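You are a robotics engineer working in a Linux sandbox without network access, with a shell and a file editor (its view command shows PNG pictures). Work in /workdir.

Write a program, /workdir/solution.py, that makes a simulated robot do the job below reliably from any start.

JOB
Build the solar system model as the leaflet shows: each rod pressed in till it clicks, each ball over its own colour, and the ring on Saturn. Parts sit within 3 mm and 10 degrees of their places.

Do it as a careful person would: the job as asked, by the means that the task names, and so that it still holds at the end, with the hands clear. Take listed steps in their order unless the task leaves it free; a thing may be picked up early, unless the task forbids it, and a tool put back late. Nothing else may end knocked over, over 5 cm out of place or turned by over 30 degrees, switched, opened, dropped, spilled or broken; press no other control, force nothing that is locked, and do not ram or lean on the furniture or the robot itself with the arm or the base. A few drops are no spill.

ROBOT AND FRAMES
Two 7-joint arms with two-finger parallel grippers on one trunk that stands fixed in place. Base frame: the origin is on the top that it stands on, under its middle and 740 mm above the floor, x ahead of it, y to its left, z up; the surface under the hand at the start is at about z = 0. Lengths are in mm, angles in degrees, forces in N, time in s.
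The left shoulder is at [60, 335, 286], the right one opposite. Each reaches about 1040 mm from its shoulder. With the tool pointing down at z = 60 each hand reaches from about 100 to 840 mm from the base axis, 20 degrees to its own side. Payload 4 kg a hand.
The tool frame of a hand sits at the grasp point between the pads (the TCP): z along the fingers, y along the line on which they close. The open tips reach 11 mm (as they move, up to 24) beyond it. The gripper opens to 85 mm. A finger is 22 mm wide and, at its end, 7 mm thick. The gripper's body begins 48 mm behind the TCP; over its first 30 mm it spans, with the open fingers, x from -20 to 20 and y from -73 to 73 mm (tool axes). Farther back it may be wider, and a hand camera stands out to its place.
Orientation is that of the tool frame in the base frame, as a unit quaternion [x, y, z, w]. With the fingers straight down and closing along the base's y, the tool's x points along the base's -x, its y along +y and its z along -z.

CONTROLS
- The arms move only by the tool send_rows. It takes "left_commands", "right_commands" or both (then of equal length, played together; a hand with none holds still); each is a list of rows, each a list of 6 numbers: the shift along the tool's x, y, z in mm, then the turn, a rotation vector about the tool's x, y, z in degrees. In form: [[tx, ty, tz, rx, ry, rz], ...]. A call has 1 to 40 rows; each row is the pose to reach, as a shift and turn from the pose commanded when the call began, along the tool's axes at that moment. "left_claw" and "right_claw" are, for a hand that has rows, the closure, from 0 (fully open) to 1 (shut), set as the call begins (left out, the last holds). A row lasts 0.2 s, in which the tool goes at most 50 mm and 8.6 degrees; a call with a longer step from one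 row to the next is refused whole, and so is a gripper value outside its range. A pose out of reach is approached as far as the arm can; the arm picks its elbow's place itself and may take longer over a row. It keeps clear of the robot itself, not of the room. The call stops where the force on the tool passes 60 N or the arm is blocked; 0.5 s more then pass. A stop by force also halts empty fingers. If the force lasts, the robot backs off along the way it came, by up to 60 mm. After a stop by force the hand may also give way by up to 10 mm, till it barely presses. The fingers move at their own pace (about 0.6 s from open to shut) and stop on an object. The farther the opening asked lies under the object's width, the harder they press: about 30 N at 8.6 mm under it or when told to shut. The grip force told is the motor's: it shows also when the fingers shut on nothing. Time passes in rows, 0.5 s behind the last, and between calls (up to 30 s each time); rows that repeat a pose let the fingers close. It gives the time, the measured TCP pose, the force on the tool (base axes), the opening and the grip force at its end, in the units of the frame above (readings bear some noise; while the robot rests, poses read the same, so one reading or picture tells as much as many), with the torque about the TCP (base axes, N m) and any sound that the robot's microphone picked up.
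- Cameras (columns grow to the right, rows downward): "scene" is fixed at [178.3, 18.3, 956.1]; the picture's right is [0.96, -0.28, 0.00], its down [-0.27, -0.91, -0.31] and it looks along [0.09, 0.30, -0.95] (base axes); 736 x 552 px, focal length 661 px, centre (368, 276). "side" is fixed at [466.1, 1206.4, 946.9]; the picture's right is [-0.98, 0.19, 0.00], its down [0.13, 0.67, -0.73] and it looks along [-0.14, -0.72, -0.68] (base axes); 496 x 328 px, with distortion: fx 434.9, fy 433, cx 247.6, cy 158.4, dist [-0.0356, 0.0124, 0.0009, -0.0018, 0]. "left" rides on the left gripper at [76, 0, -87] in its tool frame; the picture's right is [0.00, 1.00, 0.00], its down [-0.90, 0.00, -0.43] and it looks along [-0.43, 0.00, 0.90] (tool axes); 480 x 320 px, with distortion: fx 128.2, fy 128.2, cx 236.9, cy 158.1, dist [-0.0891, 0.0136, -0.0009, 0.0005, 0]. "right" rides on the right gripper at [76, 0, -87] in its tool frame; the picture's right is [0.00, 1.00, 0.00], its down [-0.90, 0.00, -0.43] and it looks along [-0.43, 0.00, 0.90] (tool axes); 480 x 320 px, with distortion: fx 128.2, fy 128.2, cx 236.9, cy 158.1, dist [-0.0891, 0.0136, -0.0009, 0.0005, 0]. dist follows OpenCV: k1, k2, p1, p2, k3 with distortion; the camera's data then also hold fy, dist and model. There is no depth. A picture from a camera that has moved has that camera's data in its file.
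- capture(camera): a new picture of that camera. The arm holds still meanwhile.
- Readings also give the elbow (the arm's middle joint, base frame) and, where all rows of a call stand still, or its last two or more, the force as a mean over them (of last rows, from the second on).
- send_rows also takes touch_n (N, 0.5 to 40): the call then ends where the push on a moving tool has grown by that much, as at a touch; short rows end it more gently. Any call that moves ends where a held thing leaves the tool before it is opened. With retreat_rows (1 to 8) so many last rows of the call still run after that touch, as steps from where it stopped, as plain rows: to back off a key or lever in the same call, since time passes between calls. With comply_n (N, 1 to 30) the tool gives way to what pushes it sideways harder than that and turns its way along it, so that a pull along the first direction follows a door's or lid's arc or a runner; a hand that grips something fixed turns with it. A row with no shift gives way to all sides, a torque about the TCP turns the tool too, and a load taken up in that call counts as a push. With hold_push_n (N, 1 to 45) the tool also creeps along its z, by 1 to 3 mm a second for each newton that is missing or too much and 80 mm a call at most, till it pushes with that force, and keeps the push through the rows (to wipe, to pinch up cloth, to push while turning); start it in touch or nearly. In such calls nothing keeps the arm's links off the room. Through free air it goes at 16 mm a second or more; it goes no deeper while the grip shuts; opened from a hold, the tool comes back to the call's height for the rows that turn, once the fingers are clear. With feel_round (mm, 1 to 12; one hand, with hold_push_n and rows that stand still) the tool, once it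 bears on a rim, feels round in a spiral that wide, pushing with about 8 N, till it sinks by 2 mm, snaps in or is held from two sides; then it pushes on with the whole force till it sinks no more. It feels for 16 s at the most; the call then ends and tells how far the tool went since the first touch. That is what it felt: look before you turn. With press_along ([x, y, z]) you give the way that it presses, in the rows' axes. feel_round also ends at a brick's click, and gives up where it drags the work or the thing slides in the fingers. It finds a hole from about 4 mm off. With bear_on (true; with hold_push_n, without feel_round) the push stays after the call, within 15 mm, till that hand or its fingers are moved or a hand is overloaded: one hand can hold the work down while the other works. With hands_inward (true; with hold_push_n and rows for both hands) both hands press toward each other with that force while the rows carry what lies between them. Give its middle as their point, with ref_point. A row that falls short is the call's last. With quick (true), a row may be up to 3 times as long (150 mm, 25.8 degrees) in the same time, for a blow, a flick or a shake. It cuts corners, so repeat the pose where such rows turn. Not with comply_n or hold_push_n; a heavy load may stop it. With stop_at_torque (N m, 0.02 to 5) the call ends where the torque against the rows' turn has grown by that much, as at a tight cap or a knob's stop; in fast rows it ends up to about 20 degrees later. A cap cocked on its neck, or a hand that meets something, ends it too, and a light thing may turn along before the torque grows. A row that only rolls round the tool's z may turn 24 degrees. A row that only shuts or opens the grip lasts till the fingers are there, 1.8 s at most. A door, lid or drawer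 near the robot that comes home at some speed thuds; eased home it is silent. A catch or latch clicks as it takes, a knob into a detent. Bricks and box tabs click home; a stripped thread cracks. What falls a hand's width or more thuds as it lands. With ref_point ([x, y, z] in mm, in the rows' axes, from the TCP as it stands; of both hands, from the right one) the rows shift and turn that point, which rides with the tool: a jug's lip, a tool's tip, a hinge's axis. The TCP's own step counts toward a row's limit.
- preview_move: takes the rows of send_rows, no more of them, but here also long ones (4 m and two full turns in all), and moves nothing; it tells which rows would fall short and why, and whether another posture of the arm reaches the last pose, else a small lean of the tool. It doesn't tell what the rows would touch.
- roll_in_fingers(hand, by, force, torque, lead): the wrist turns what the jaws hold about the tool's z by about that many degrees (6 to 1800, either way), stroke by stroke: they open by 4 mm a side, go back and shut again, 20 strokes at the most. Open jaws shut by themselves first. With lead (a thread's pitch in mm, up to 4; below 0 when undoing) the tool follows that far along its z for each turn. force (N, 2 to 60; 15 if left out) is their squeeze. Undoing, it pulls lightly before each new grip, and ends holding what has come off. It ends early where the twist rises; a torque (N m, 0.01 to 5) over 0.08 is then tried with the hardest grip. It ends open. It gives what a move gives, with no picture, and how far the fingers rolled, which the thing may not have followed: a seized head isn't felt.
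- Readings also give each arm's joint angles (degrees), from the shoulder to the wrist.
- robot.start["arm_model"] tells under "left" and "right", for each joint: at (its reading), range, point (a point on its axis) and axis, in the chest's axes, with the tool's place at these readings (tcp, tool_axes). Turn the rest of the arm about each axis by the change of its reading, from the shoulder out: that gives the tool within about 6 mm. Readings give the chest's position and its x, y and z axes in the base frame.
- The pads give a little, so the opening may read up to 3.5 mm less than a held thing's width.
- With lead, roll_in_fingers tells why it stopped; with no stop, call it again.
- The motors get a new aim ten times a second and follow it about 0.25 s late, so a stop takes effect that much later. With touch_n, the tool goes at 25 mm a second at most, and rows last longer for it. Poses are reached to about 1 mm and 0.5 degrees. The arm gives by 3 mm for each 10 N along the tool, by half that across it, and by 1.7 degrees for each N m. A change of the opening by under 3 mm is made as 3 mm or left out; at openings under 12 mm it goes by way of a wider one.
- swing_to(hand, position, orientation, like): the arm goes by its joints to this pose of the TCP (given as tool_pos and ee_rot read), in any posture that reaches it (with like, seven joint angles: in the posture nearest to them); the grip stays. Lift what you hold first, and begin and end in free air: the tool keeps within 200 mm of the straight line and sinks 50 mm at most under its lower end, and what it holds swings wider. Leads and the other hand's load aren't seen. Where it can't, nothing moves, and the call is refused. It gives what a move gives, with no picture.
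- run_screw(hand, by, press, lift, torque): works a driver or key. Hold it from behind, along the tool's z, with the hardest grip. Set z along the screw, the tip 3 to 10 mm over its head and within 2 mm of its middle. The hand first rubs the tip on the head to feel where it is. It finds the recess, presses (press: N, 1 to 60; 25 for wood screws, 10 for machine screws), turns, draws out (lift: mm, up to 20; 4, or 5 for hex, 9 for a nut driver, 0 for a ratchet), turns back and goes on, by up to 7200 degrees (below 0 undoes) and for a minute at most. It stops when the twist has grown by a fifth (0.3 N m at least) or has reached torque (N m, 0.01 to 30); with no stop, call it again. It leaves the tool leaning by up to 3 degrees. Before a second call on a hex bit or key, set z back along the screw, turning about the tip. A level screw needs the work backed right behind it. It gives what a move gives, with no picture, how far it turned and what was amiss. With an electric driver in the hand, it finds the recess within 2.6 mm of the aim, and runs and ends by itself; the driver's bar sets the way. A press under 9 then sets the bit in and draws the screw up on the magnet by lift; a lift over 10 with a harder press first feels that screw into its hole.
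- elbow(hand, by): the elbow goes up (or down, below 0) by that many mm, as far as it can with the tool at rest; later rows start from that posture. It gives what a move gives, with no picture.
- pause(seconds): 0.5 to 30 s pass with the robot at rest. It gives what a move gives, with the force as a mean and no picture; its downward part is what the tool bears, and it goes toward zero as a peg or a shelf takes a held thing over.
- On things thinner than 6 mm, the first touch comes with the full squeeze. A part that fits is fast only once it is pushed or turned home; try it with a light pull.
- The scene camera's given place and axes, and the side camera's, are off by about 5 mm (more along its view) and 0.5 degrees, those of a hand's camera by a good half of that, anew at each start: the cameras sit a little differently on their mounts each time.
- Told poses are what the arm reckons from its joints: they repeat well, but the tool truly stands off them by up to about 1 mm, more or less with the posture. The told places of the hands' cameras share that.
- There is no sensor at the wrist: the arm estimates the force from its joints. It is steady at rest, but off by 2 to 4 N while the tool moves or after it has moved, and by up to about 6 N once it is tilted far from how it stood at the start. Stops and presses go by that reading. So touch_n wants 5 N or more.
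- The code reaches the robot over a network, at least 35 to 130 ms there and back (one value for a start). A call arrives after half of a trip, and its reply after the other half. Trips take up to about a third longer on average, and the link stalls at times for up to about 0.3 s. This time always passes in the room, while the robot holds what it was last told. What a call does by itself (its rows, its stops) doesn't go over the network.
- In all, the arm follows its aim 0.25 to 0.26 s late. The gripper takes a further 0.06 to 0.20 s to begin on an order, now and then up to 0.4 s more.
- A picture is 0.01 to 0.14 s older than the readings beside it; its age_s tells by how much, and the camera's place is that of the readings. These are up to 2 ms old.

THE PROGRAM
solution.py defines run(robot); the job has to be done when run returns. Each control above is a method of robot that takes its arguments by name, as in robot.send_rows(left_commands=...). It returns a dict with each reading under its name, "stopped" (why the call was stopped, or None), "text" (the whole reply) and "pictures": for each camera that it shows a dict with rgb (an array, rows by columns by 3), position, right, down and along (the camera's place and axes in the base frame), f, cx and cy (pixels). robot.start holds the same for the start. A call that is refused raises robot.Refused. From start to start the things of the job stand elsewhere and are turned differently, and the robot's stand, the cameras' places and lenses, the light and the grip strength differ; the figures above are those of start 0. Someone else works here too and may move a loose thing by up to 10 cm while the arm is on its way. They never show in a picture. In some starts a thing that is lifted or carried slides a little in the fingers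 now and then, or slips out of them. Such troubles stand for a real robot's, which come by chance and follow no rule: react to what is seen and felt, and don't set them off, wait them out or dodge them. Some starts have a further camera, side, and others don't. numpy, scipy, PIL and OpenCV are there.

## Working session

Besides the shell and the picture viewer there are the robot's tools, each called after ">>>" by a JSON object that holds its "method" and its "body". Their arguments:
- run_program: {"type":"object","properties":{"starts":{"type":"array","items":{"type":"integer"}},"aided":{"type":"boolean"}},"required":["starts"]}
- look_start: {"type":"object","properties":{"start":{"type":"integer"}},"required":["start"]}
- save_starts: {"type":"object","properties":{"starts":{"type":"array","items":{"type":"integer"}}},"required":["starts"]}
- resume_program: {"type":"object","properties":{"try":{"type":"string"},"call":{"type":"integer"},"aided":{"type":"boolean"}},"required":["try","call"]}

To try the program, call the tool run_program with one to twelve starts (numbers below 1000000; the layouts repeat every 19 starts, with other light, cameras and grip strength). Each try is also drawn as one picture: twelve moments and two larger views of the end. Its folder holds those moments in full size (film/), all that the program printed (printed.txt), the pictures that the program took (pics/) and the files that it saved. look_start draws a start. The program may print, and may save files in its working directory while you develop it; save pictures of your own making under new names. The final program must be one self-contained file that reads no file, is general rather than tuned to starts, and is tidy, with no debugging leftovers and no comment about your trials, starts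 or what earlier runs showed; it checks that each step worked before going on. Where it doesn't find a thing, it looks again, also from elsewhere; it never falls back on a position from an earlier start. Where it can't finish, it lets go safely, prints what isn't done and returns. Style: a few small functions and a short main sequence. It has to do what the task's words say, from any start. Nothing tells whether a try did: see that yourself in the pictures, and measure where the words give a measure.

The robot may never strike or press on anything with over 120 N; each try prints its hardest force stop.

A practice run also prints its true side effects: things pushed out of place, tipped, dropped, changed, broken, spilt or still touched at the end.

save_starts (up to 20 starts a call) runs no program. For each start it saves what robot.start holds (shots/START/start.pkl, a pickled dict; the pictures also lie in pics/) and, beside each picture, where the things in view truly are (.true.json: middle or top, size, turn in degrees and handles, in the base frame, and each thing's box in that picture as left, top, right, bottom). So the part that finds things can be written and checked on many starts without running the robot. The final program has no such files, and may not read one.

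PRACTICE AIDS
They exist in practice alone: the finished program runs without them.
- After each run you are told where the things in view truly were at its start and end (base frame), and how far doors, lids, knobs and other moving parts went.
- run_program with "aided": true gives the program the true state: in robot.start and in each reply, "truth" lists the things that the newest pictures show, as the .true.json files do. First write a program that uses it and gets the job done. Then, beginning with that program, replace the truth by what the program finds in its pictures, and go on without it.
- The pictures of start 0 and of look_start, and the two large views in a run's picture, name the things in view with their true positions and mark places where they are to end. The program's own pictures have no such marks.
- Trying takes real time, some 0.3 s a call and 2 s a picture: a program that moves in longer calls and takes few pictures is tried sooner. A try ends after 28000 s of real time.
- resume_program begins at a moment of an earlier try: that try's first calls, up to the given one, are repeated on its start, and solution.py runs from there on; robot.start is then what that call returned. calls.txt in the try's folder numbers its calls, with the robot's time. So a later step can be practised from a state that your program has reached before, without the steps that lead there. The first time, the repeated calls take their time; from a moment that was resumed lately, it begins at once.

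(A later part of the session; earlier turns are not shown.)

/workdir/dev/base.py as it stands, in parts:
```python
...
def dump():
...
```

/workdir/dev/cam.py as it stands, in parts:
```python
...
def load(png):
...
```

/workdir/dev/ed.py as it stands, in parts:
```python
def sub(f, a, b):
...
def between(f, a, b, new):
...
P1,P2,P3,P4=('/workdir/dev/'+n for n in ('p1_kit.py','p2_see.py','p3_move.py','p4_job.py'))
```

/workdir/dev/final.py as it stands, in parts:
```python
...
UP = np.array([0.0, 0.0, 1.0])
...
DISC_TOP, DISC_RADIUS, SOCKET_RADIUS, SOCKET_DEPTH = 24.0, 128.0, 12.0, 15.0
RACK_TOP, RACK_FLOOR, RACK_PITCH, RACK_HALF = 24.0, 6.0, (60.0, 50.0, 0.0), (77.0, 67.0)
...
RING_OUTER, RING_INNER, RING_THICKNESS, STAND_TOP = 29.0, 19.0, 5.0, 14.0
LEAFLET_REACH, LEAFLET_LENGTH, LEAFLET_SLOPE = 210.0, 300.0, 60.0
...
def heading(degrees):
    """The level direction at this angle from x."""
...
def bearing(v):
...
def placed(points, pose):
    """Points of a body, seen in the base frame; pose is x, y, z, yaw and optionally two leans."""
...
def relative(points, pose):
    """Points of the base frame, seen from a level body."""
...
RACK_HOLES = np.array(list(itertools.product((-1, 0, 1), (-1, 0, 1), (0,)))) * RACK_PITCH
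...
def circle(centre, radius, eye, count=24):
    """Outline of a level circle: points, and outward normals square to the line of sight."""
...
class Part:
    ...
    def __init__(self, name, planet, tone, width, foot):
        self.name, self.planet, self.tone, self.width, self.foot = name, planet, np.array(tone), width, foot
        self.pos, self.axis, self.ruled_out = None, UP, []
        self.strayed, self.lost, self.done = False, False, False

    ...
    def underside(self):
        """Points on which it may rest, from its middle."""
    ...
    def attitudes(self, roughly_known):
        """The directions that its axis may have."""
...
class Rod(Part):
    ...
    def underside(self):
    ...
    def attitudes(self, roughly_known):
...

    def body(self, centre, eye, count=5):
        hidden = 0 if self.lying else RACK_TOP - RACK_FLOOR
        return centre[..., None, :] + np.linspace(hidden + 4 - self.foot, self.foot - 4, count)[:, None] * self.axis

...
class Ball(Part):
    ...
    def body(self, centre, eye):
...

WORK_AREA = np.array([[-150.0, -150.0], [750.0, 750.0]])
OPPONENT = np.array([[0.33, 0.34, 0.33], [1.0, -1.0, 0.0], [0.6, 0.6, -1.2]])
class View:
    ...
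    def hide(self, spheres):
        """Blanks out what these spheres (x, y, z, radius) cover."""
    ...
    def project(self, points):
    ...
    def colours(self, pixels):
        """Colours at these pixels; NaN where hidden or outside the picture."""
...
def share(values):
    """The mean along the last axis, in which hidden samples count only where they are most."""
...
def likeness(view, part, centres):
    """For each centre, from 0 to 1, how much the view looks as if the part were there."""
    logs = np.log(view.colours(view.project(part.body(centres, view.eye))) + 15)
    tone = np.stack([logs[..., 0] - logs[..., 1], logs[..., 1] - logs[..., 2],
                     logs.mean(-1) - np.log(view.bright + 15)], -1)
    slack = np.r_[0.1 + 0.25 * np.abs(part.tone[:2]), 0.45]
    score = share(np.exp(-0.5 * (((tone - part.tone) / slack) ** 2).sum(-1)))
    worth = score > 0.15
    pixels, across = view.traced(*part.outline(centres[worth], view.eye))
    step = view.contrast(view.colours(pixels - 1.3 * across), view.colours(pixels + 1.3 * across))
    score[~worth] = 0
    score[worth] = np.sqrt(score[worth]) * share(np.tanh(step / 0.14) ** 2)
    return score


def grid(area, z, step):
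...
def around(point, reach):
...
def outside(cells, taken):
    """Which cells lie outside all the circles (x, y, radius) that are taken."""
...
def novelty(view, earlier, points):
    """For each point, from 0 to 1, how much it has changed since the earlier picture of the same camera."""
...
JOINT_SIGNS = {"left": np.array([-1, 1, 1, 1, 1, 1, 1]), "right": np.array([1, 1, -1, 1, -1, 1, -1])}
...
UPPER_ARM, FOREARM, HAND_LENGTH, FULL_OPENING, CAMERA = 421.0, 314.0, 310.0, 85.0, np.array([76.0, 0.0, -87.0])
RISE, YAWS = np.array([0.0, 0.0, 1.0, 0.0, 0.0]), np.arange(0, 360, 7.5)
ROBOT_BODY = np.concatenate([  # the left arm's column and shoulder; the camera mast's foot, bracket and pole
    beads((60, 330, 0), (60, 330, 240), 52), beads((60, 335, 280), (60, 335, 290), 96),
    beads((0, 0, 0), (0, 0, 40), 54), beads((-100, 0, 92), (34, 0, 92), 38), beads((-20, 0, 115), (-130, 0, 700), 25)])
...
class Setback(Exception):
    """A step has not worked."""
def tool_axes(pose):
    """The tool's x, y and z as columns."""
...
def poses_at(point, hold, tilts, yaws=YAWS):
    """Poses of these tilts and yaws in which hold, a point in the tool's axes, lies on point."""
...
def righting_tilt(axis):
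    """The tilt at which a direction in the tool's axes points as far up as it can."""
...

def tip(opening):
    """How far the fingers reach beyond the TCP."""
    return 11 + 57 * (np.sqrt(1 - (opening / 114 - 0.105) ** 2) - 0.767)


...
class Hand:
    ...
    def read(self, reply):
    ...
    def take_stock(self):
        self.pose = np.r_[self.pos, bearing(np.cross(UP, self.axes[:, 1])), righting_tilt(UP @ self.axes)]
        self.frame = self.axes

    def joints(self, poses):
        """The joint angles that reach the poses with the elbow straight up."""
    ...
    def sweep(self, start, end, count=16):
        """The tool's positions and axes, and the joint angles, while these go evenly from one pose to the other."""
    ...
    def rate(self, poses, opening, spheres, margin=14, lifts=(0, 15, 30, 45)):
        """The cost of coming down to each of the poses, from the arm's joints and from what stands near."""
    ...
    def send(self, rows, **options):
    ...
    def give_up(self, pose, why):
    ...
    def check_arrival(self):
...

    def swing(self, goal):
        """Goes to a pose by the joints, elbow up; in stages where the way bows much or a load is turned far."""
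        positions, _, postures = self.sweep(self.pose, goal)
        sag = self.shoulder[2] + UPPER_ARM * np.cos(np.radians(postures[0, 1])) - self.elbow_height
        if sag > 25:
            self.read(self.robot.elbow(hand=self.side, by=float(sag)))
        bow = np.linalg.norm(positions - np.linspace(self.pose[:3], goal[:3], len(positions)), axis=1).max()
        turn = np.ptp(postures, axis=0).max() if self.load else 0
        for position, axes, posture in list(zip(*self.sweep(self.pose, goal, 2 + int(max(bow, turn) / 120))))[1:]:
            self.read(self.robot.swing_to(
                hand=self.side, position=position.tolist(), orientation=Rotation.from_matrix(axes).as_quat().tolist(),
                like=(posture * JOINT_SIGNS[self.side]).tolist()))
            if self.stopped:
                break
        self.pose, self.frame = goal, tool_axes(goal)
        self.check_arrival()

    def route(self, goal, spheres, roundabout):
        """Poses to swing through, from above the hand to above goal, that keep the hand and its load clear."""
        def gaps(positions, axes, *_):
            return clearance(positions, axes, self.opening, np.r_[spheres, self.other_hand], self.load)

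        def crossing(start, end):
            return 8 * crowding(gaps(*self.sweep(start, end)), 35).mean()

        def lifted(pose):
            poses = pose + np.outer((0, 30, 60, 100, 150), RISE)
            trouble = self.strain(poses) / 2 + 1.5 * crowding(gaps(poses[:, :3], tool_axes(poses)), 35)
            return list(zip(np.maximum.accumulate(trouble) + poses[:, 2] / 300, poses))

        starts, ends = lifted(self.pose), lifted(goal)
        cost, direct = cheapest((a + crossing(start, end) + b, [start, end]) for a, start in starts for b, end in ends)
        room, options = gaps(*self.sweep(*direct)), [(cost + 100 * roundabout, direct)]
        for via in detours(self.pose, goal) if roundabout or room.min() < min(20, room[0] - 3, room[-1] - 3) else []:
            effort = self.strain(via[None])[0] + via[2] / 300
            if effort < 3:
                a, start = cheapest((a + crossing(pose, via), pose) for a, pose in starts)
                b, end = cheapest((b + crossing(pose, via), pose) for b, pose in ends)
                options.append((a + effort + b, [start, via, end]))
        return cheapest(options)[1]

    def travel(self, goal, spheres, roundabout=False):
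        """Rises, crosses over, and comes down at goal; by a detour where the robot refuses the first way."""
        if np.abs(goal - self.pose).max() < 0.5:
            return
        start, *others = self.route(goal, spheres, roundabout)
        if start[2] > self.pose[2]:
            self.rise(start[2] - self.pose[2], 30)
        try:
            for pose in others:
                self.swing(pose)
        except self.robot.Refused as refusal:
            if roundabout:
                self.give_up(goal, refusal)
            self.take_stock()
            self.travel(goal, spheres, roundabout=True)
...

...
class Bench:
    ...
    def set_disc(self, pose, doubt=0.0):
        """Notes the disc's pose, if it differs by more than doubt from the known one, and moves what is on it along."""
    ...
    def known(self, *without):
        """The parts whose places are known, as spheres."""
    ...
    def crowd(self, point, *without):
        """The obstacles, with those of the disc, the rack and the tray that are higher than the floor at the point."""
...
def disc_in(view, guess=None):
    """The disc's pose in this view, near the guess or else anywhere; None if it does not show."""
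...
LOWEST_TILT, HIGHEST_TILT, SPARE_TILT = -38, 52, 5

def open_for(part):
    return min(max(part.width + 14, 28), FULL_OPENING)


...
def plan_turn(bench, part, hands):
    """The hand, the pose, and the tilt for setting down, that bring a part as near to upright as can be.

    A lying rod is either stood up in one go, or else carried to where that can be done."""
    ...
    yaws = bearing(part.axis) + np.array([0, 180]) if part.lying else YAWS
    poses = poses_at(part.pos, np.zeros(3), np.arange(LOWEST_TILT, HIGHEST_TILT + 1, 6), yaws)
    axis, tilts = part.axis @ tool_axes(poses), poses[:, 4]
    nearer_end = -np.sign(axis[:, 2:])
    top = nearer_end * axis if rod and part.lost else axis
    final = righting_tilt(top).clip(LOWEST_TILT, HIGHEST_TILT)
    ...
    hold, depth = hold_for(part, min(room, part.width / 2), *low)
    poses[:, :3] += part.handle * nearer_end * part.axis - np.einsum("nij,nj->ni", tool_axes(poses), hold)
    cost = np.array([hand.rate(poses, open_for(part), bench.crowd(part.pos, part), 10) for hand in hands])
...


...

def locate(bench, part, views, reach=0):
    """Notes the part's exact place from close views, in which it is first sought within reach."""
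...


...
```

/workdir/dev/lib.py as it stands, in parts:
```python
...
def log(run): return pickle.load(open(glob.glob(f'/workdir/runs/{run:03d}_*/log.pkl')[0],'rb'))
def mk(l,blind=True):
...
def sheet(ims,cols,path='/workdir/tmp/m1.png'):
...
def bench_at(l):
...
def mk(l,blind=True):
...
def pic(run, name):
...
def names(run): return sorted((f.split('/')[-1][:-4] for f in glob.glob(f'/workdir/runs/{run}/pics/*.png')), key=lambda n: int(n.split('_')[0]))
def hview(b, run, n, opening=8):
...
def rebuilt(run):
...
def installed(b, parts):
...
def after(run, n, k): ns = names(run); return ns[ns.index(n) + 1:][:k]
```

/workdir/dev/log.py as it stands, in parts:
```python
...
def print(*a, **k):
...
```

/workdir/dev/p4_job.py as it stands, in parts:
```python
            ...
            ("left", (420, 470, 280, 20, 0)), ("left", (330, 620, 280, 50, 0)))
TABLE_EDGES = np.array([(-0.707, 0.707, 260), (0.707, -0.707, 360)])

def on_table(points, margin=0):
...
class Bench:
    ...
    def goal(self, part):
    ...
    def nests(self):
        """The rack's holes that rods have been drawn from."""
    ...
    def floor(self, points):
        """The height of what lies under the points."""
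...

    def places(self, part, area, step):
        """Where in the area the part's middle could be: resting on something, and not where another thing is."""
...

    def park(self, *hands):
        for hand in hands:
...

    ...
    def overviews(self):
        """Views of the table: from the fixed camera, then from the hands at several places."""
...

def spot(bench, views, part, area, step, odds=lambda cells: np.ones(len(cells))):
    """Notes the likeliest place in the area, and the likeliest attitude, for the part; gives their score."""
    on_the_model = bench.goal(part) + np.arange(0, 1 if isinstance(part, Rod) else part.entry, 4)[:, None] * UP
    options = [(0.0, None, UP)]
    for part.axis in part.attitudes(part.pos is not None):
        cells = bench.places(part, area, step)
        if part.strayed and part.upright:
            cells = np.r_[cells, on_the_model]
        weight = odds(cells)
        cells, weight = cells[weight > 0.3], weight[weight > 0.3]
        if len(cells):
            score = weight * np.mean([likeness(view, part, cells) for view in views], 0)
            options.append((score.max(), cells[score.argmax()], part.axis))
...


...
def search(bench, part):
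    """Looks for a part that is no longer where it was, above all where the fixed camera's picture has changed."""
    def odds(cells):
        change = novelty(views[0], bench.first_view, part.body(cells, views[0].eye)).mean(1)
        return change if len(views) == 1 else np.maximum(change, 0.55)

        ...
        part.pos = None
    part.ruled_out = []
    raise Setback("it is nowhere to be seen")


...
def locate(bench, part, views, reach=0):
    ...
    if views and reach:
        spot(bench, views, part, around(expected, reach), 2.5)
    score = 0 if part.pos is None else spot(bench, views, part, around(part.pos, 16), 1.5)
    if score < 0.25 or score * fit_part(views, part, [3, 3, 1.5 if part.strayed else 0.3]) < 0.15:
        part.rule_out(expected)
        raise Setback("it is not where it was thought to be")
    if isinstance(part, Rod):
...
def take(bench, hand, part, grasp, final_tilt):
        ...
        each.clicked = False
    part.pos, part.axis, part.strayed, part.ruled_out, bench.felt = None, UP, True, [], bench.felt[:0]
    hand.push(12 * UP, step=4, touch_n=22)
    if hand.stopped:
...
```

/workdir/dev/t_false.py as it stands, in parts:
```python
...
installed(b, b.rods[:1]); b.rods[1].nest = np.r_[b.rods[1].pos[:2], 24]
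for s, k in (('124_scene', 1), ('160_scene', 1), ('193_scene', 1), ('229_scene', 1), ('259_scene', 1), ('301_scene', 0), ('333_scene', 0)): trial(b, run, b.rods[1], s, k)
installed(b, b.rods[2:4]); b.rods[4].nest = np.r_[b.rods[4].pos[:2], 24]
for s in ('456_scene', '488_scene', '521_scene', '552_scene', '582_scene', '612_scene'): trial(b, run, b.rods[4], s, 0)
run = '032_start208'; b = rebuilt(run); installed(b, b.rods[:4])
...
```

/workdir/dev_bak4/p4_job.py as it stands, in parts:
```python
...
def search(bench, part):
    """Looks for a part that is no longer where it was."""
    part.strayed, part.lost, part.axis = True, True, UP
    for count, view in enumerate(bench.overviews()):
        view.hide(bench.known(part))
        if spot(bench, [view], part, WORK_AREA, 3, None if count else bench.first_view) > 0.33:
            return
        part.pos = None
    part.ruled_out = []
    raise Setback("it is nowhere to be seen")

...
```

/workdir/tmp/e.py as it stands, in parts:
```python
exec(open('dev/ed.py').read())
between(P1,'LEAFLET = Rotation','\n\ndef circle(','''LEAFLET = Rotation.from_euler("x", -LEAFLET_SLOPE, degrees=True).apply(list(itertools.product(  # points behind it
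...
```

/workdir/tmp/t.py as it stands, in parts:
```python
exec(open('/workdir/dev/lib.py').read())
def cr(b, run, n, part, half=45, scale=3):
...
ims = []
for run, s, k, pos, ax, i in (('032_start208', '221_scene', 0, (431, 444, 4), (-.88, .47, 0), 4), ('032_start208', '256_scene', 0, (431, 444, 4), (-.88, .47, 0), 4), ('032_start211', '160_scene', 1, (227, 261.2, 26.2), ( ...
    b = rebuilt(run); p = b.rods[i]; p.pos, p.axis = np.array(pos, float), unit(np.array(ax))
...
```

View /workdir/tmp/m1.png

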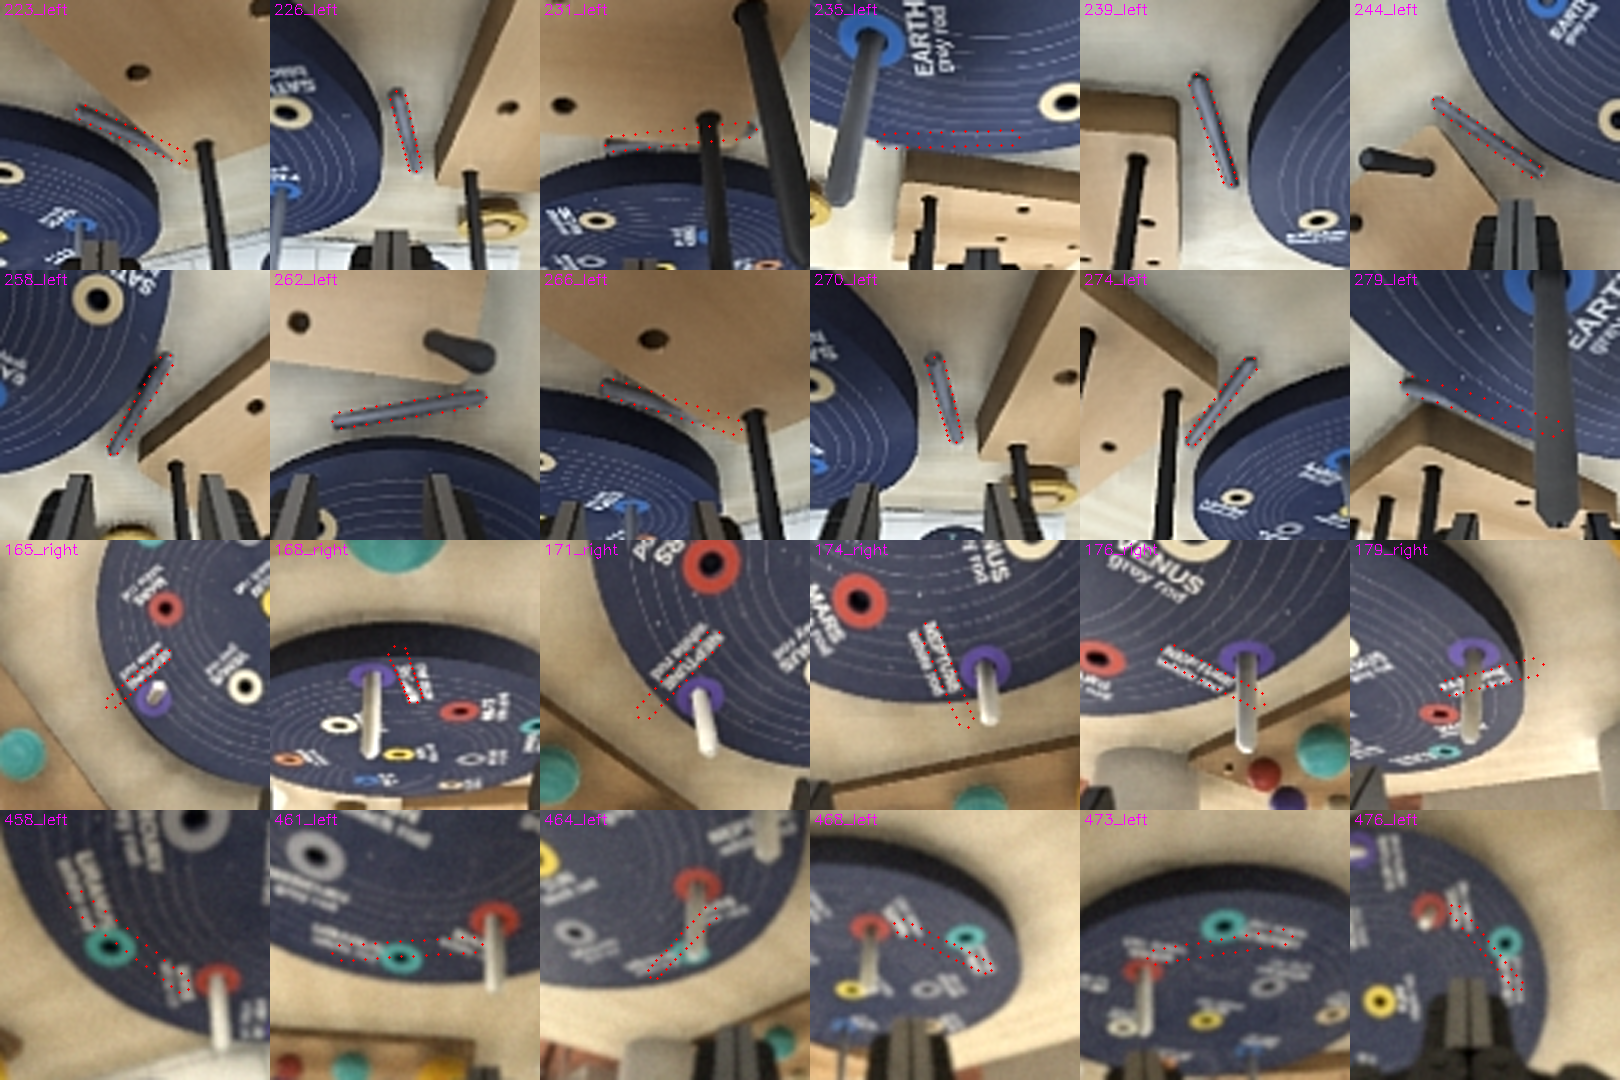

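```bash
cd /workdir && cat > dev/t_set.py <<'E'
# builds tmp/set.pkl: examine cases (label, run, state, view specs)
exec(open('/workdir/dev/lib.py').read())
def aim(tools):
    A = sum(np.eye(3) - np.outer(R[:, 2], R[:, 2]) for p, R in tools); r = sum((np.eye(3) - np.outer(R[:, 2], R[:, 2])) @ p for p, R in tools)
    return np.linalg.solve(A, r)
def state(b): return dict(disc=b.disc, rack=b.rack, tray=b.tray, stand=b.stand, leaflet=b.leaflet, parts={p.name: (p.pos, p.axis, p.done) for p in b.parts}, nests=[r.nest for r in b.rods])
cases = []
def add(b, run, part, scene, skip, label):
    ns = after(run, scene, 14); ns = ns[:next((i for i, n in enumerate(ns) if 'scene' in n), 14)][skip:skip + 6]
    b.set_disc(disc_in(hview(b, run, scene), b.disc), 2.5); vs = [hview(b, run, n, 12) for n in ns]
    part.pos = aim([v.tool for v in vs])
    cases.append(dict(state(b), label=label, name=f'{run[-3:]}/{scene[:-6]}', part=part.name, views=[dict(pic=pic(run, n), mount=b.hands[n.split('_')[1]].mount, pos=v.tool[0], R=v.tool[1], opening=12, hand='h') for n, v in zip(ns, vs)], truth=None)); part.pos = None
run = '032_start211'; b = rebuilt(run)
installed(b, b.rods[:1]); b.rods[1].nest = np.r_[b.rods[1].pos[:2], 24]
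for s, k in (('124_scene', 1), ('160_scene', 1), ('193_scene', 1), ('229_scene', 1), ('301_scene', 0), ('333_scene', 0)): add(b, run, b.rods[1], s, k, False)
installed(b, b.rods[2:4]); b.rods[4].nest = np.r_[b.rods[4].pos[:2], 24]
for s in ('456_scene', '582_scene'): add(b, run, b.rods[4], s, 0, False)
run = '032_start208'; b = rebuilt(run); installed(b, b.rods[:4])
for s in ('221_scene', '256_scene', '325_scene'): add(b, run, b.rods[4], s, 0, True)
for f in sorted(glob.glob('runs/02[5-9]_*/log.pkl') + glob.glob('runs/03[01]_*/log.pkl')):
    ls = pickle.load(open(f, 'rb'))
    for k, g in itertools.groupby(ls, lambda l: (l['stage'], l['part'], l['hand'] == 'scene')):
        g = list(g)[:6]
        if k[0] == 'examine' and not k[2] and len(g) >= 3 and g[0]['parts'][k[1]][0] is not None:
            l = g[0]
            cases.append(dict({q: l.get(q) for q in ('disc', 'rack', 'tray', 'stand', 'leaflet', 'parts', 'nests')}, label=True, name=f"{f.split('/')[1].replace('_start', '.')}/{l['call']}", part=k[1], views=[{q: x[q] for q in ('pic', 'mount', 'pos', 'R', 'opening', 'hand')} for x in g], truth=sum((x['truth'] or [] for x in g), [])))
pickle.dump(cases, open('tmp/set.pkl', 'wb')); print(len(cases), [c['part'][:7] for c in cases])
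E
python3 dev/t_set.py; ls -la tmp/set.pkl
```

```text
54 ['white r', 'white r', 'white r', 'white r', 'white r', 'white r', 'grey ro', 'grey ro', 'grey ro', 'grey ro', 'grey ro', 'mars ba', 'mars ba', 'mars ba', 'mars ba', 'mars ba', 'mars ba', 'grey ro', 'grey ro', 'grey ro', 'grey ro', 'grey ro', 'neptune', 'mars ba', 'mars ba', 'mars ba', 'venus b', 'mercury', 'mercury', 'mercury', 'saturn ', 'saturn ', 'saturn ', 'jupiter', 'sun bal', 'sun bal', 'sun bal', 'sun bal', 'sun bal', 'sun bal', 'ring', 'ring', 'ring', 'ring', 'ring', 'venus b', 'venus b', 'venus b', 'white r', 'white r', 'white r', 'earth b', 'earth b', 'mars ba']
-rw-r--r-- 1 agent agent 146194486 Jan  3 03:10 tmp/set.pkl
```

```bash
cd /workdir && cat > dev/t_feat.py <<'E'
exec(open('/workdir/dev/lib.py').read())
import warnings; warnings.simplefilter('ignore')
cases = [c for c in pickle.load(open('tmp/set.pkl', 'rb')) if 'rod' in c['part']]
out = []
for c in cases:
    b, p = bench_at(c); b.leaflet = c['leaflet'] if c['leaflet'] is not None else np.array([516, 267, 0, 45.])
    for r, n in zip(b.rods, c['nests'] or []): r.nest = n
    p.strayed = True; vs, others = [mk(l) for l in c['views']], b.known(p)
    for view in vs: view.hide(others[np.linalg.norm(others[:, :3] - view.eye, axis=1) < np.linalg.norm(p.pos - view.eye)])
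    try: locate(b, p, vs, 50)
    except Setback: print(c['name'], 'reject'); continue
    like = [likeness(v, p, p.pos[None])[0] for v in vs]
    logs = [np.log(v.colours(v.project(p.body(p.pos, v.eye, 12))) + 15) for v in vs]
    rough = [np.nanmean(np.abs(np.diff(l.mean(-1)))) for l in logs]
    print(c['name'], c['label'], p.name[:5], 'lying' if p.lying else 'up   ', ' '.join(f'{a:.2f}/{r:.2f}' for a, r in zip(like, rough)))
E
time python3 dev/t_feat.py
```

```text
211/124 False white lying 0.38/0.12 0.34/0.11 0.48/0.17 0.59/0.06 0.34/0.09 0.41/0.12
211/160 False white lying 0.40/0.25 0.39/0.34 0.39/0.23 0.52/0.22 0.34/0.24 0.41/0.18
211/193 False white lying 0.46/0.16 0.33/0.28 0.52/0.31 0.47/0.12 0.45/0.14 0.55/0.16
211/229 False white lying 0.80/0.21 0.45/0.19 0.42/0.21 0.45/0.29 0.66/0.27 0.34/0.24
211/301 False white lying 0.45/0.13 0.43/0.19 0.57/0.20 0.58/0.07 0.32/0.11 0.60/0.07
211/333 False white lying 0.52/0.10 0.40/0.30 0.65/0.10 0.37/0.15 0.53/0.25 0.51/0.36
211/456 False grey  lying 0.48/0.30 0.52/0.20 0.55/0.09 0.42/0.19 0.37/0.14 0.41/0.14
211/582 False grey  lying 0.50/0.22 0.39/0.20 0.55/0.06 0.50/0.18 0.41/0.13 0.50/0.18
208/221 True grey  lying 0.59/0.10 0.53/0.11 0.60/0.16 0.00/0.06 0.53/0.16 0.51/0.11
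208/256 True grey  lying 0.58/0.07 0.59/0.05 0.39/0.08 0.60/0.09 0.58/0.05 0.00/0.09
208/325 True grey  lying 0.53/0.08 0.59/0.05 0.32/0.09 0.62/0.09 0.59/0.05 0.00/0.11
025.17/224 True grey  lying 0.81/0.05 0.71/0.03 0.67/0.07 0.58/0.05 0.75/0.04 0.27/0.06
025.17/352 True grey  up    0.55/0.13 0.72/0.05 0.54/0.12 0.62/0.16 0.48/0.03
025.17/394 True grey  lying 0.72/0.06 0.73/0.01 0.80/0.06 0.65/0.02 0.80/0.07 0.00/0.06
025.17/488 True grey  up    0.54/0.14 0.84/0.05 0.51/0.13 0.61/0.16 0.52/0.04
025.17/533 True grey  lying 0.73/0.03 0.79/0.01 0.74/0.07 0.74/0.05 0.69/0.06 0.00/0.01
031.103/113 True white lying 0.94/0.02 0.81/0.07 0.80/0.04 0.86/0.04 0.80/0.05 0.92/0.03
031.103/228 True white up    0.93/0.03 0.58/0.07 0.31/0.09 0.35/0.18 0.43/0.17 0.00/0.17
031.103/275 True white lying 0.57/0.03 0.49/0.03 0.68/0.03 0.65/0.03 0.55/0.03 0.52/0.03
real	0m51.201s
user	0m50.318s
sys	0m0.321s
```

```bash
cd /workdir && cat dev/ed.py && python3 - <<'E'
exec(open('dev/ed.py').read())
sub(P2, '''    """For each centre, from 0 to 1, how much the view looks as if the part were there."""
''', '''    """For each centre, from 0 to 1, how much the view looks as if the part were there."""
    if centres.size > 15000:  # in halves, to spare memory
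        return np.concatenate([likeness(view, part, half) for half in np.array_split(centres, 2)])
''')
sub(P2, '''    worth = score > 0.15
''', '''    if part.lying:  # a rod is even along its length, which lettering is not
        score *= np.exp(-share(np.abs(np.diff(tone[..., 2])) ** 2) / 0.2 ** 2)
    worth = score > 0.15
''')
sub(P1, '''    def body(self, centre, eye, count=5):
        hidden = 0 if self.lying else RACK_TOP - RACK_FLOOR
''', '''    def body(self, centre, eye, count=None):
        hidden, count = (0, count or 10) if self.lying else (RACK_TOP - RACK_FLOOR, count or 5)
''')
sub(P2, 'WORK_AREA = np.array([[-150.0, -150.0], [750.0, 750.0]])', 'WORK_AREA, WHOLE_TABLE = np.array([[-150.0, -150.0], [750.0, 750.0]]), np.array([[-200.0, -350.0], [850.0, 800.0]])')
sub(P4, '''def spot(bench, views, part, area, step, odds=lambda cells: np.ones(len(cells))):
    """Notes the likeliest place in the area, and the likeliest attitude, for the part; gives their score."""
''', '''def odds(bench, part, cells, benefit):
    """How much the fixed camera's picture had changed at the cells when the part was searched for.

    Off the disc, where that camera does not see everything, it counts as no less than benefit."""
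    if part.searched_in is None:
        return np.ones(len(cells))
    change = novelty(part.searched_in, bench.first_view, part.body(cells, part.searched_in.eye)).mean(1)
    return np.maximum(change, benefit * outside(cells, [(*bench.disc[:2], DISC_RADIUS)]))


def spot(bench, views, part, area, step, benefit=0.6):
    """Notes the likeliest place in the area, and the likeliest attitude, for the part; gives their score."""
''')
sub(P4, 'weight = odds(cells)', 'weight = odds(bench, part, cells, benefit)')
sub(P4, 'score = weight * np.mean([likeness(view, part, cells) for view in views], 0)', 'score = weight * np.sort([likeness(view, part, cells) for view in views], 0)[-4:].mean(0)')
between(P4, '    def odds(cells):\n        change', '    part.ruled_out = []\n    raise', '''    part.strayed, part.lost, part.axis = True, True, UP
    for count, view in enumerate(bench.overviews()):
        view.hide(np.r_[bench.known(part), ROBOT_BODY[ROBOT_BODY[:, 2] < 100]])
        part.searched_in = part.searched_in if count else view
        if spot(bench, [view], part, WHOLE_TABLE, 3, 0.6 if count else 0) > 0.33:
            return
        part.pos = None
''')
sub(P1, 'self.pos, self.axis, self.ruled_out = None, UP, []', 'self.pos, self.axis, self.ruled_out, self.searched_in = None, UP, [], None')
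sub(P4, '''        spot(bench, views, part, around(expected, reach), 2.5)
''', '''        spot(bench, views, part, around(expected, reach), 2.5)
    if len(views) > 3 and part.pos is not None:  # leave out the views in which it is hidden
        shows = np.ravel([likeness(view, part, part.pos[None]) for view in views])
        views = [view for view, score in zip(views, shows) if score >= 0.7 * np.sort(shows)[-2]]
''')
E
grep -n "def search" -A14 dev/p4_job.py
```

```text
def sub(f, a, b):
    s=open(f).read(); assert s.count(a)==1,(f,a,s.count(a)); open(f,'w').write(s.replace(a,b))
def between(f, a, b, new):
    s=open(f).read(); i=s.index(a); j=s.index(b,i); open(f,'w').write(s[:i]+new+s[j:])
P1,P2,P3,P4=('/workdir/dev/'+n for n in ('p1_kit.py','p2_see.py','p3_move.py','p4_job.py'))
184:def search(bench, part):
185-    """Looks for a part that is no longer where it was, above all where the fixed camera's picture has changed."""
186-    part.strayed, part.lost, part.axis = True, True, UP
187-    for count, view in enumerate(bench.overviews()):
188-        view.hide(np.r_[bench.known(part), ROBOT_BODY[ROBOT_BODY[:, 2] < 100]])
189-        part.searched_in = part.searched_in if count else view
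190-        if spot(bench, [view], part, WHOLE_TABLE, 3, 0.6 if count else 0) > 0.33:
191-            return
192-        part.pos = None
193-    part.ruled_out = []
194-    raise Setback("it is nowhere to be seen")
195-
196-
197-def look_around(bench, hand, poses, spheres, traits, count):
198-    """Views from so many of the poses, chosen to differ as much as can be in their traits."""
```

```bash
cd /workdir && cat > tmp/t.py <<'E'
exec(open('/workdir/dev/lib.py').read())
ims = []
for run in ('032_start211', '032_start208'):
    b = rebuilt(run); v = hview(b, run, [n for n in names(run) if 'scene' in n][4]); im = np.array(pic(run, [n for n in names(run) if 'scene' in n][4])['rgb'])
    for a in (260, -430):
        for u in v.project(a * heading(135) + np.arange(-200, 950, 25)[:, None] * heading(45)): cv2.circle(im, tuple(np.int32(u).tolist()), 2, (255, 0, 0), -1)
    for a in (-150, 850, 900):
        for u in v.project(a * heading(45) + np.arange(-430, 260, 25)[:, None] * heading(135)): cv2.circle(im, tuple(np.int32(u).tolist()), 2, (0, 255, 0), -1)
    ims.append(im)
sheet(ims, 2)
E
python3 tmp/t.py
```

```text
(no output)
```

View /workdir/tmp/m1.png

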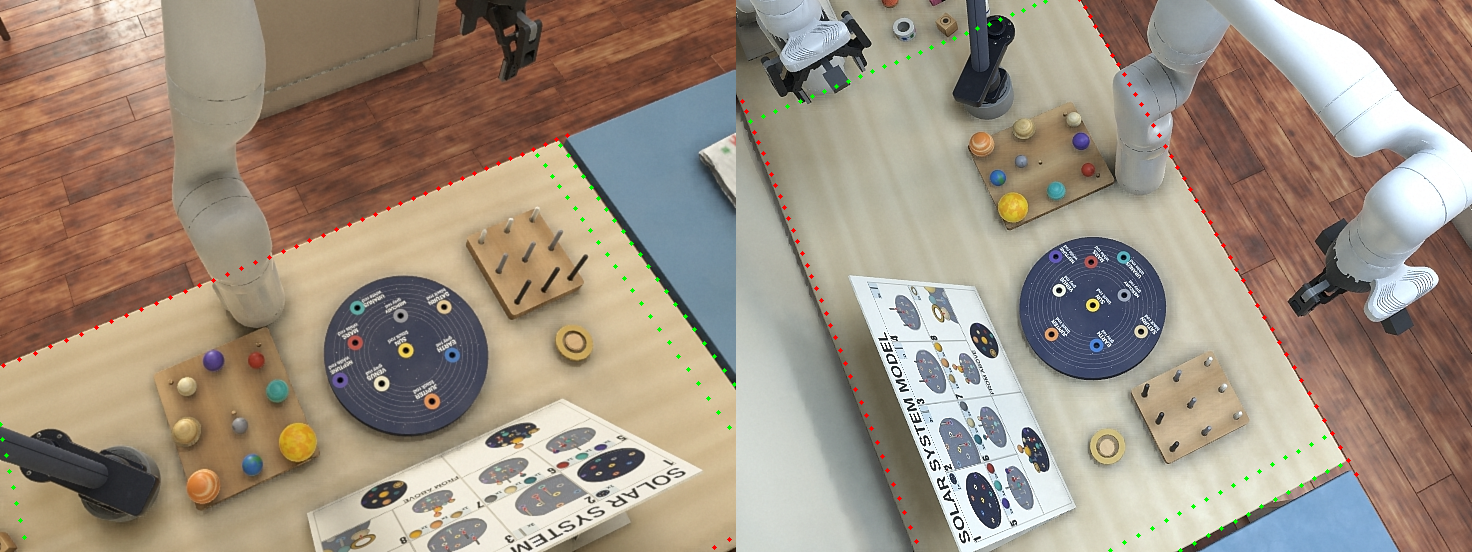

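```bash
cd /workdir && python3 - <<'E'
exec(open('dev/ed.py').read())
sub(P2, 'WORK_AREA, WHOLE_TABLE = np.array([[-150.0, -150.0], [750.0, 750.0]]), np.array([[-200.0, -350.0], [850.0, 800.0]])', 'WORK_AREA = np.array([[-150.0, -150.0], [750.0, 750.0]])')
sub(P4, 'TABLE_EDGES = np.array([(-0.707, 0.707, 260), (0.707, -0.707, 360)])', '''TABLE_EDGES = np.array([(-0.707, 0.707, 260), (0.707, -0.707, 440), (0.707, 0.707, 900), (-0.707, -0.707, 150)])
WHOLE_TABLE = np.array([[-290.0, -420.0], [950.0, 820.0]])''')
between(P4, '    def places(self, part, area, step):', '    def park(self', '''    def vacant(self, part, area, step):
        """Where in the area the part could be: on the table, and not where another thing is."""
        taken = [(*other.pos[:2], 0.4 * (other.width + part.width) + 8 * (other.done and other.width == part.width))
                 for other in self.parts if other.pos is not None and other is not part and not other.lying]
        stand = [] if self.stand is None or part is self.ring else [(*self.stand[:2], RING_INNER)]
        cells = grid(area, 0, step).reshape(-1, 3)
        along, before, _ = relative(cells, self.leaflet).T
        cells = cells[on_table(cells, -5) & ((before > 2) | (abs(along) > LEAFLET_REACH - 10))]
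        return cells[outside(cells, taken + part.ruled_out + stand)]

    def resting(self, part, cells):
        """Where the part's middle would be if it rested at each of the cells."""
        height = np.max([self.floor(cells + point) - point[2] for point in part.underside()], 0)
        if part is self.ring:
            on_stand = self.stand is None or ~outside(cells, [(*self.stand[:2], RING_INNER)])
            height[on_stand] = STAND_TOP + part.foot
        elif isinstance(part, Rod) and part.upright and self.rack is not None:
            holes, reach = (placed(RACK_HOLES, self.rack), 20) if part.nest is None else (self.nests(), 6)
            height[~outside(cells, np.insert(holes[:, :2], 2, reach, 1))] = RACK_FLOOR + part.foot
        return np.c_[cells[:, :2], height]

''')
sub(P4, '''    options = [(0.0, None, UP)]
    for part.axis in part.attitudes(part.pos is not None):
        cells = bench.places(part, area, step)
''', '''    options, vacant = [(0.0, None, UP)], bench.vacant(part, area, step)
    for part.axis in part.attitudes(part.pos is not None):
        cells = bench.resting(part, vacant)
''')
sub(P4, 'part.pos, part.axis, part.strayed, part.ruled_out, bench.felt = None, UP, True, [], bench.felt[:0]\n', '''part.pos, part.axis, part.strayed, part.searched_in = None, UP, True, None
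    part.ruled_out, bench.felt = [], bench.felt[:0]
''')

# ---- calm carrying
between(P3, '    def swing(self, goal):', '    def route(self', '''    def raise_elbow(self):
        pitch = self.joints(self.pose[None])[0, 1]
        sag = self.shoulder[2] + UPPER_ARM * np.cos(np.radians(pitch)) - self.elbow_height
        if sag > 25:
            self.read(self.robot.elbow(hand=self.side, by=float(sag)))

    def swing(self, goal):
        """Goes to a pose by the joints, elbow up; in stages where the way bows much."""
        positions = self.sweep(self.pose, goal)[0]
        bow = np.linalg.norm(positions - np.linspace(self.pose[:3], goal[:3], len(positions)), axis=1).max()
        self.raise_elbow()
        for position, axes, posture in list(zip(*self.sweep(self.pose, goal, 2 + int(bow / 120))))[1:]:
            self.read(self.robot.swing_to(
                hand=self.side, position=position.tolist(), orientation=Rotation.from_matrix(axes).as_quat().tolist(),
                like=(posture * JOINT_SIGNS[self.side]).tolist()))
            if self.stopped:
                break
        self.pose, self.frame = goal, tool_axes(goal)
        self.check_arrival()

    def glide(self, goal):
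        """Goes the way of a swing at an even, calm pace, at which a part that comes loose is not flung off."""
        positions, axes, _ = self.sweep(self.pose, goal)
        shifts, turns = (np.diff(each.reshape(len(each), -1), axis=0) for each in (positions, axes))
        count = len(shifts) * np.linalg.norm(np.c_[shifts / 14, turns / 0.15], axis=1).max()
        positions, axes, _ = self.sweep(self.pose, goal, 2 + int(count))
        for rows in np.array_split(np.arange(1, len(axes)), 1 + len(axes) // 25):
            self.raise_elbow()
            turns = Rotation.from_matrix(self.frame.T @ axes[rows]).as_rotvec(degrees=True)
            self.send(np.c_[(positions[rows] - self.pose[:3]) @ self.frame, turns])
            self.pose, self.frame = pose_of(positions[rows[-1]], axes[rows[-1]]), axes[rows[-1]]
            if self.stopped or np.linalg.norm(self.pos - self.pose[:3]) > 6:
                self.give_up(goal, self.stopped or "out of reach")
        self.pose = goal

''')
sub(P3, '''        self.pose = np.r_[self.pos, bearing(np.cross(UP, self.axes[:, 1])), righting_tilt(UP @ self.axes)]
        self.frame = self.axes
''', '''        self.pose, self.frame = pose_of(self.pos, self.axes), self.axes
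''')
sub(P3, '''def tip(opening):''', '''def pose_of(position, axes):
    return np.r_[position, bearing(np.cross(UP, axes[:, 1])), righting_tilt(UP @ axes)]


def tip(opening):''')
sub(P3, '''                self.swing(pose)
''', '''                (self.glide if self.load else self.swing)(pose)
''')
E
sed -n '/^def open_for/,/^def plan_grasp/p' dev/p4_job.py | head -5 >/dev/null; python3 -c "
exec(open('/workdir/dev/lib.py').read()); print('ok')"
```

```text
ok
```

```bash
cd /workdir && python3 - <<'E'
exec(open('dev/ed.py').read())
sub(P3, '''        self.pose, self.frame = pose_of(self.pos, self.axes), self.axes
''', '''        self.pose = np.r_[self.pos, bearing(np.cross(UP, self.axes[:, 1])), righting_tilt(UP @ self.axes)]
        self.frame = self.axes
''')
between(P3, 'def pose_of(', 'def tip(', '')
between(P3, '    def raise_elbow(self):', '    def route(self', '''    def swing(self, goal):
        """Goes to a pose by the joints, elbow up; in stages where the way bows much."""
        positions, _, postures = self.sweep(self.pose, goal)
        sag = self.shoulder[2] + UPPER_ARM * np.cos(np.radians(postures[0, 1])) - self.elbow_height
        if sag > 25:
            self.read(self.robot.elbow(hand=self.side, by=float(sag)))
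        bow = np.linalg.norm(positions - np.linspace(self.pose[:3], goal[:3], len(positions)), axis=1).max()
        for position, axes, posture in list(zip(*self.sweep(self.pose, goal, 2 + int(bow / 120))))[1:]:
            self.read(self.robot.swing_to(
                hand=self.side, position=position.tolist(), orientation=Rotation.from_matrix(axes).as_quat().tolist(),
                like=(posture * JOINT_SIGNS[self.side]).tolist()))
            if self.stopped:
                break
        self.pose, self.frame = goal, tool_axes(goal)
        self.check_arrival()

    def glide(self, goal):
        """Goes the way of a swing at an even, calm pace, so that a part that comes loose is not flung off."""
        if np.abs(self.frame - tool_axes(self.pose)).max() > 0.02:
            self.swing(self.pose)
        positions, axes, _ = self.sweep(self.pose, goal)
        steps = np.linalg.norm(np.diff(np.c_[positions / 14, axes.reshape(-1, 9) / 0.15], axis=0), axis=1)
        positions, axes, _ = self.sweep(self.pose, goal, 2 + int(len(steps) * steps.max()))
        for rows in np.array_split(np.arange(1, len(axes)), 1 + len(axes) // 28):
            turns = Rotation.from_matrix(self.frame.T @ axes[rows]).as_rotvec(degrees=True)
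            self.send(np.c_[(positions[rows] - self.pose[:3]) @ self.frame, turns])
            self.pose, self.frame = np.r_[positions[rows[-1]], goal[3:]], axes[rows[-1]]
            self.check_arrival()
        self.swing(goal)

''')
# ---- grasp planning
sub(P4, '''def open_for(part):
    return min(max(part.width + 14, 28), FULL_OPENING)''', '''def open_for(part):
    return 17 if part.lying else min(max(part.width + 14, 28), FULL_OPENING)''')
sub(P4, '''that bring a part as near to upright as can be.
''', '''that bring a part as near to upright as can be; or None.
''')
sub(P4, '''    poses = poses_at(part.pos, np.zeros(3), np.arange(LOWEST_TILT, HIGHEST_TILT + 1, 6), yaws)
    axis, tilts''', '''    poses = poses_at(part.pos, np.zeros(3), np.arange(LOWEST_TILT, HIGHEST_TILT + 1, 6), yaws)
    handles = part.handle + np.repeat((0, 0.25, 0.5) if part.lying else 0, len(poses))[:, None] * part.foot
    poses = np.resize(poses, (len(handles), 5))
    axis, tilts''')
between(P4, '    poses[:, :3] += part.handle * nearer_end', 'def plan_grasp', '''    poses[:, :3] += handles * nearer_end * part.axis - np.einsum("nij,nj->ni", tool_axes(poses), hold)
    cost = np.array([hand.rate(poses, open_for(part), bench.crowd(part.pos, part), 10) for hand in hands])
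    cost[cost > 8] = np.inf
    cost += lean / 20 + (np.abs(tilts) + np.abs(final)) / 150 + (0 if rod else np.maximum(4.5 - depth, 0))
    cost += handles.T / 40 + [[hand.side == "right"] for hand in hands]  # only the left hand reaches the rack
    which, best = np.unravel_index(cost.argmin(), cost.shape)
    return (hands[which], poses[best], final[best]) if np.isfinite(cost.min()) else None


''')
sub(P4, '''def locate(bench, part, views, reach=0):''', '''def plan_nudge(bench, part):
    """The hand, the pose of its shut fingertips behind the part, and the push after which it can be gripped."""
    spheres, hands, options = bench.crowd(part.pos, part), list(bench.hands.values()), []
    ways = heading(bearing(part.axis) + np.array([0, 180]) if part.lying else YAWS[::4])
    for way, length in itertools.product(ways, (30, 55, 80)):
        track = np.linspace(0, length, 6)[:, None] * way
        apart = np.linalg.norm(part.spheres()[:, None, :3] + track[:, None, None] - spheres[:, :3], axis=-1)
        room = (apart - spheres[:, 3] - part.spheres()[:, 3:]).min((1, 2))
        if room.min() > min(room[0], 0) - 1.5 and on_table(part.pos + track, 20)[-1]:
            behind = part.pos - (max(part.foot, part.width / 2) + 15) * way
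            behind[2] = max(bench.floor(np.array([behind, part.pos]))) + 1.5
            poses = np.concatenate([
                poses_at(behind + aside * np.cross(UP, way), tip(0) * UP, [0], bearing(way) + YAWS[::12])
                for aside in (0, -3, 3, -6, 6)])
            for hand in hands:
                cost = np.max([hand.rate(poses + np.r_[shift, 0, 0], 0, spheres, 8) for shift in track], 0)
                options.append((cost.min() + length / 50, hand, poses[cost.argmin()], track[-1]))
    for cost, hand, pose, shift in sorted(options, key=lambda option: option[0]):
        moved = copy.copy(part)
        moved.pos, part.pos = bench.resting(part, part.pos + shift[None])[0], None
        freed, part.pos = cost < 9 and plan_turn(bench, moved, hands), moved.pos - shift
        if freed:
            return hand, pose, shift
    raise Setback("no hand can get at it")


def locate(bench, part, views, reach=0):''')
E
```

```text
(no output)
```

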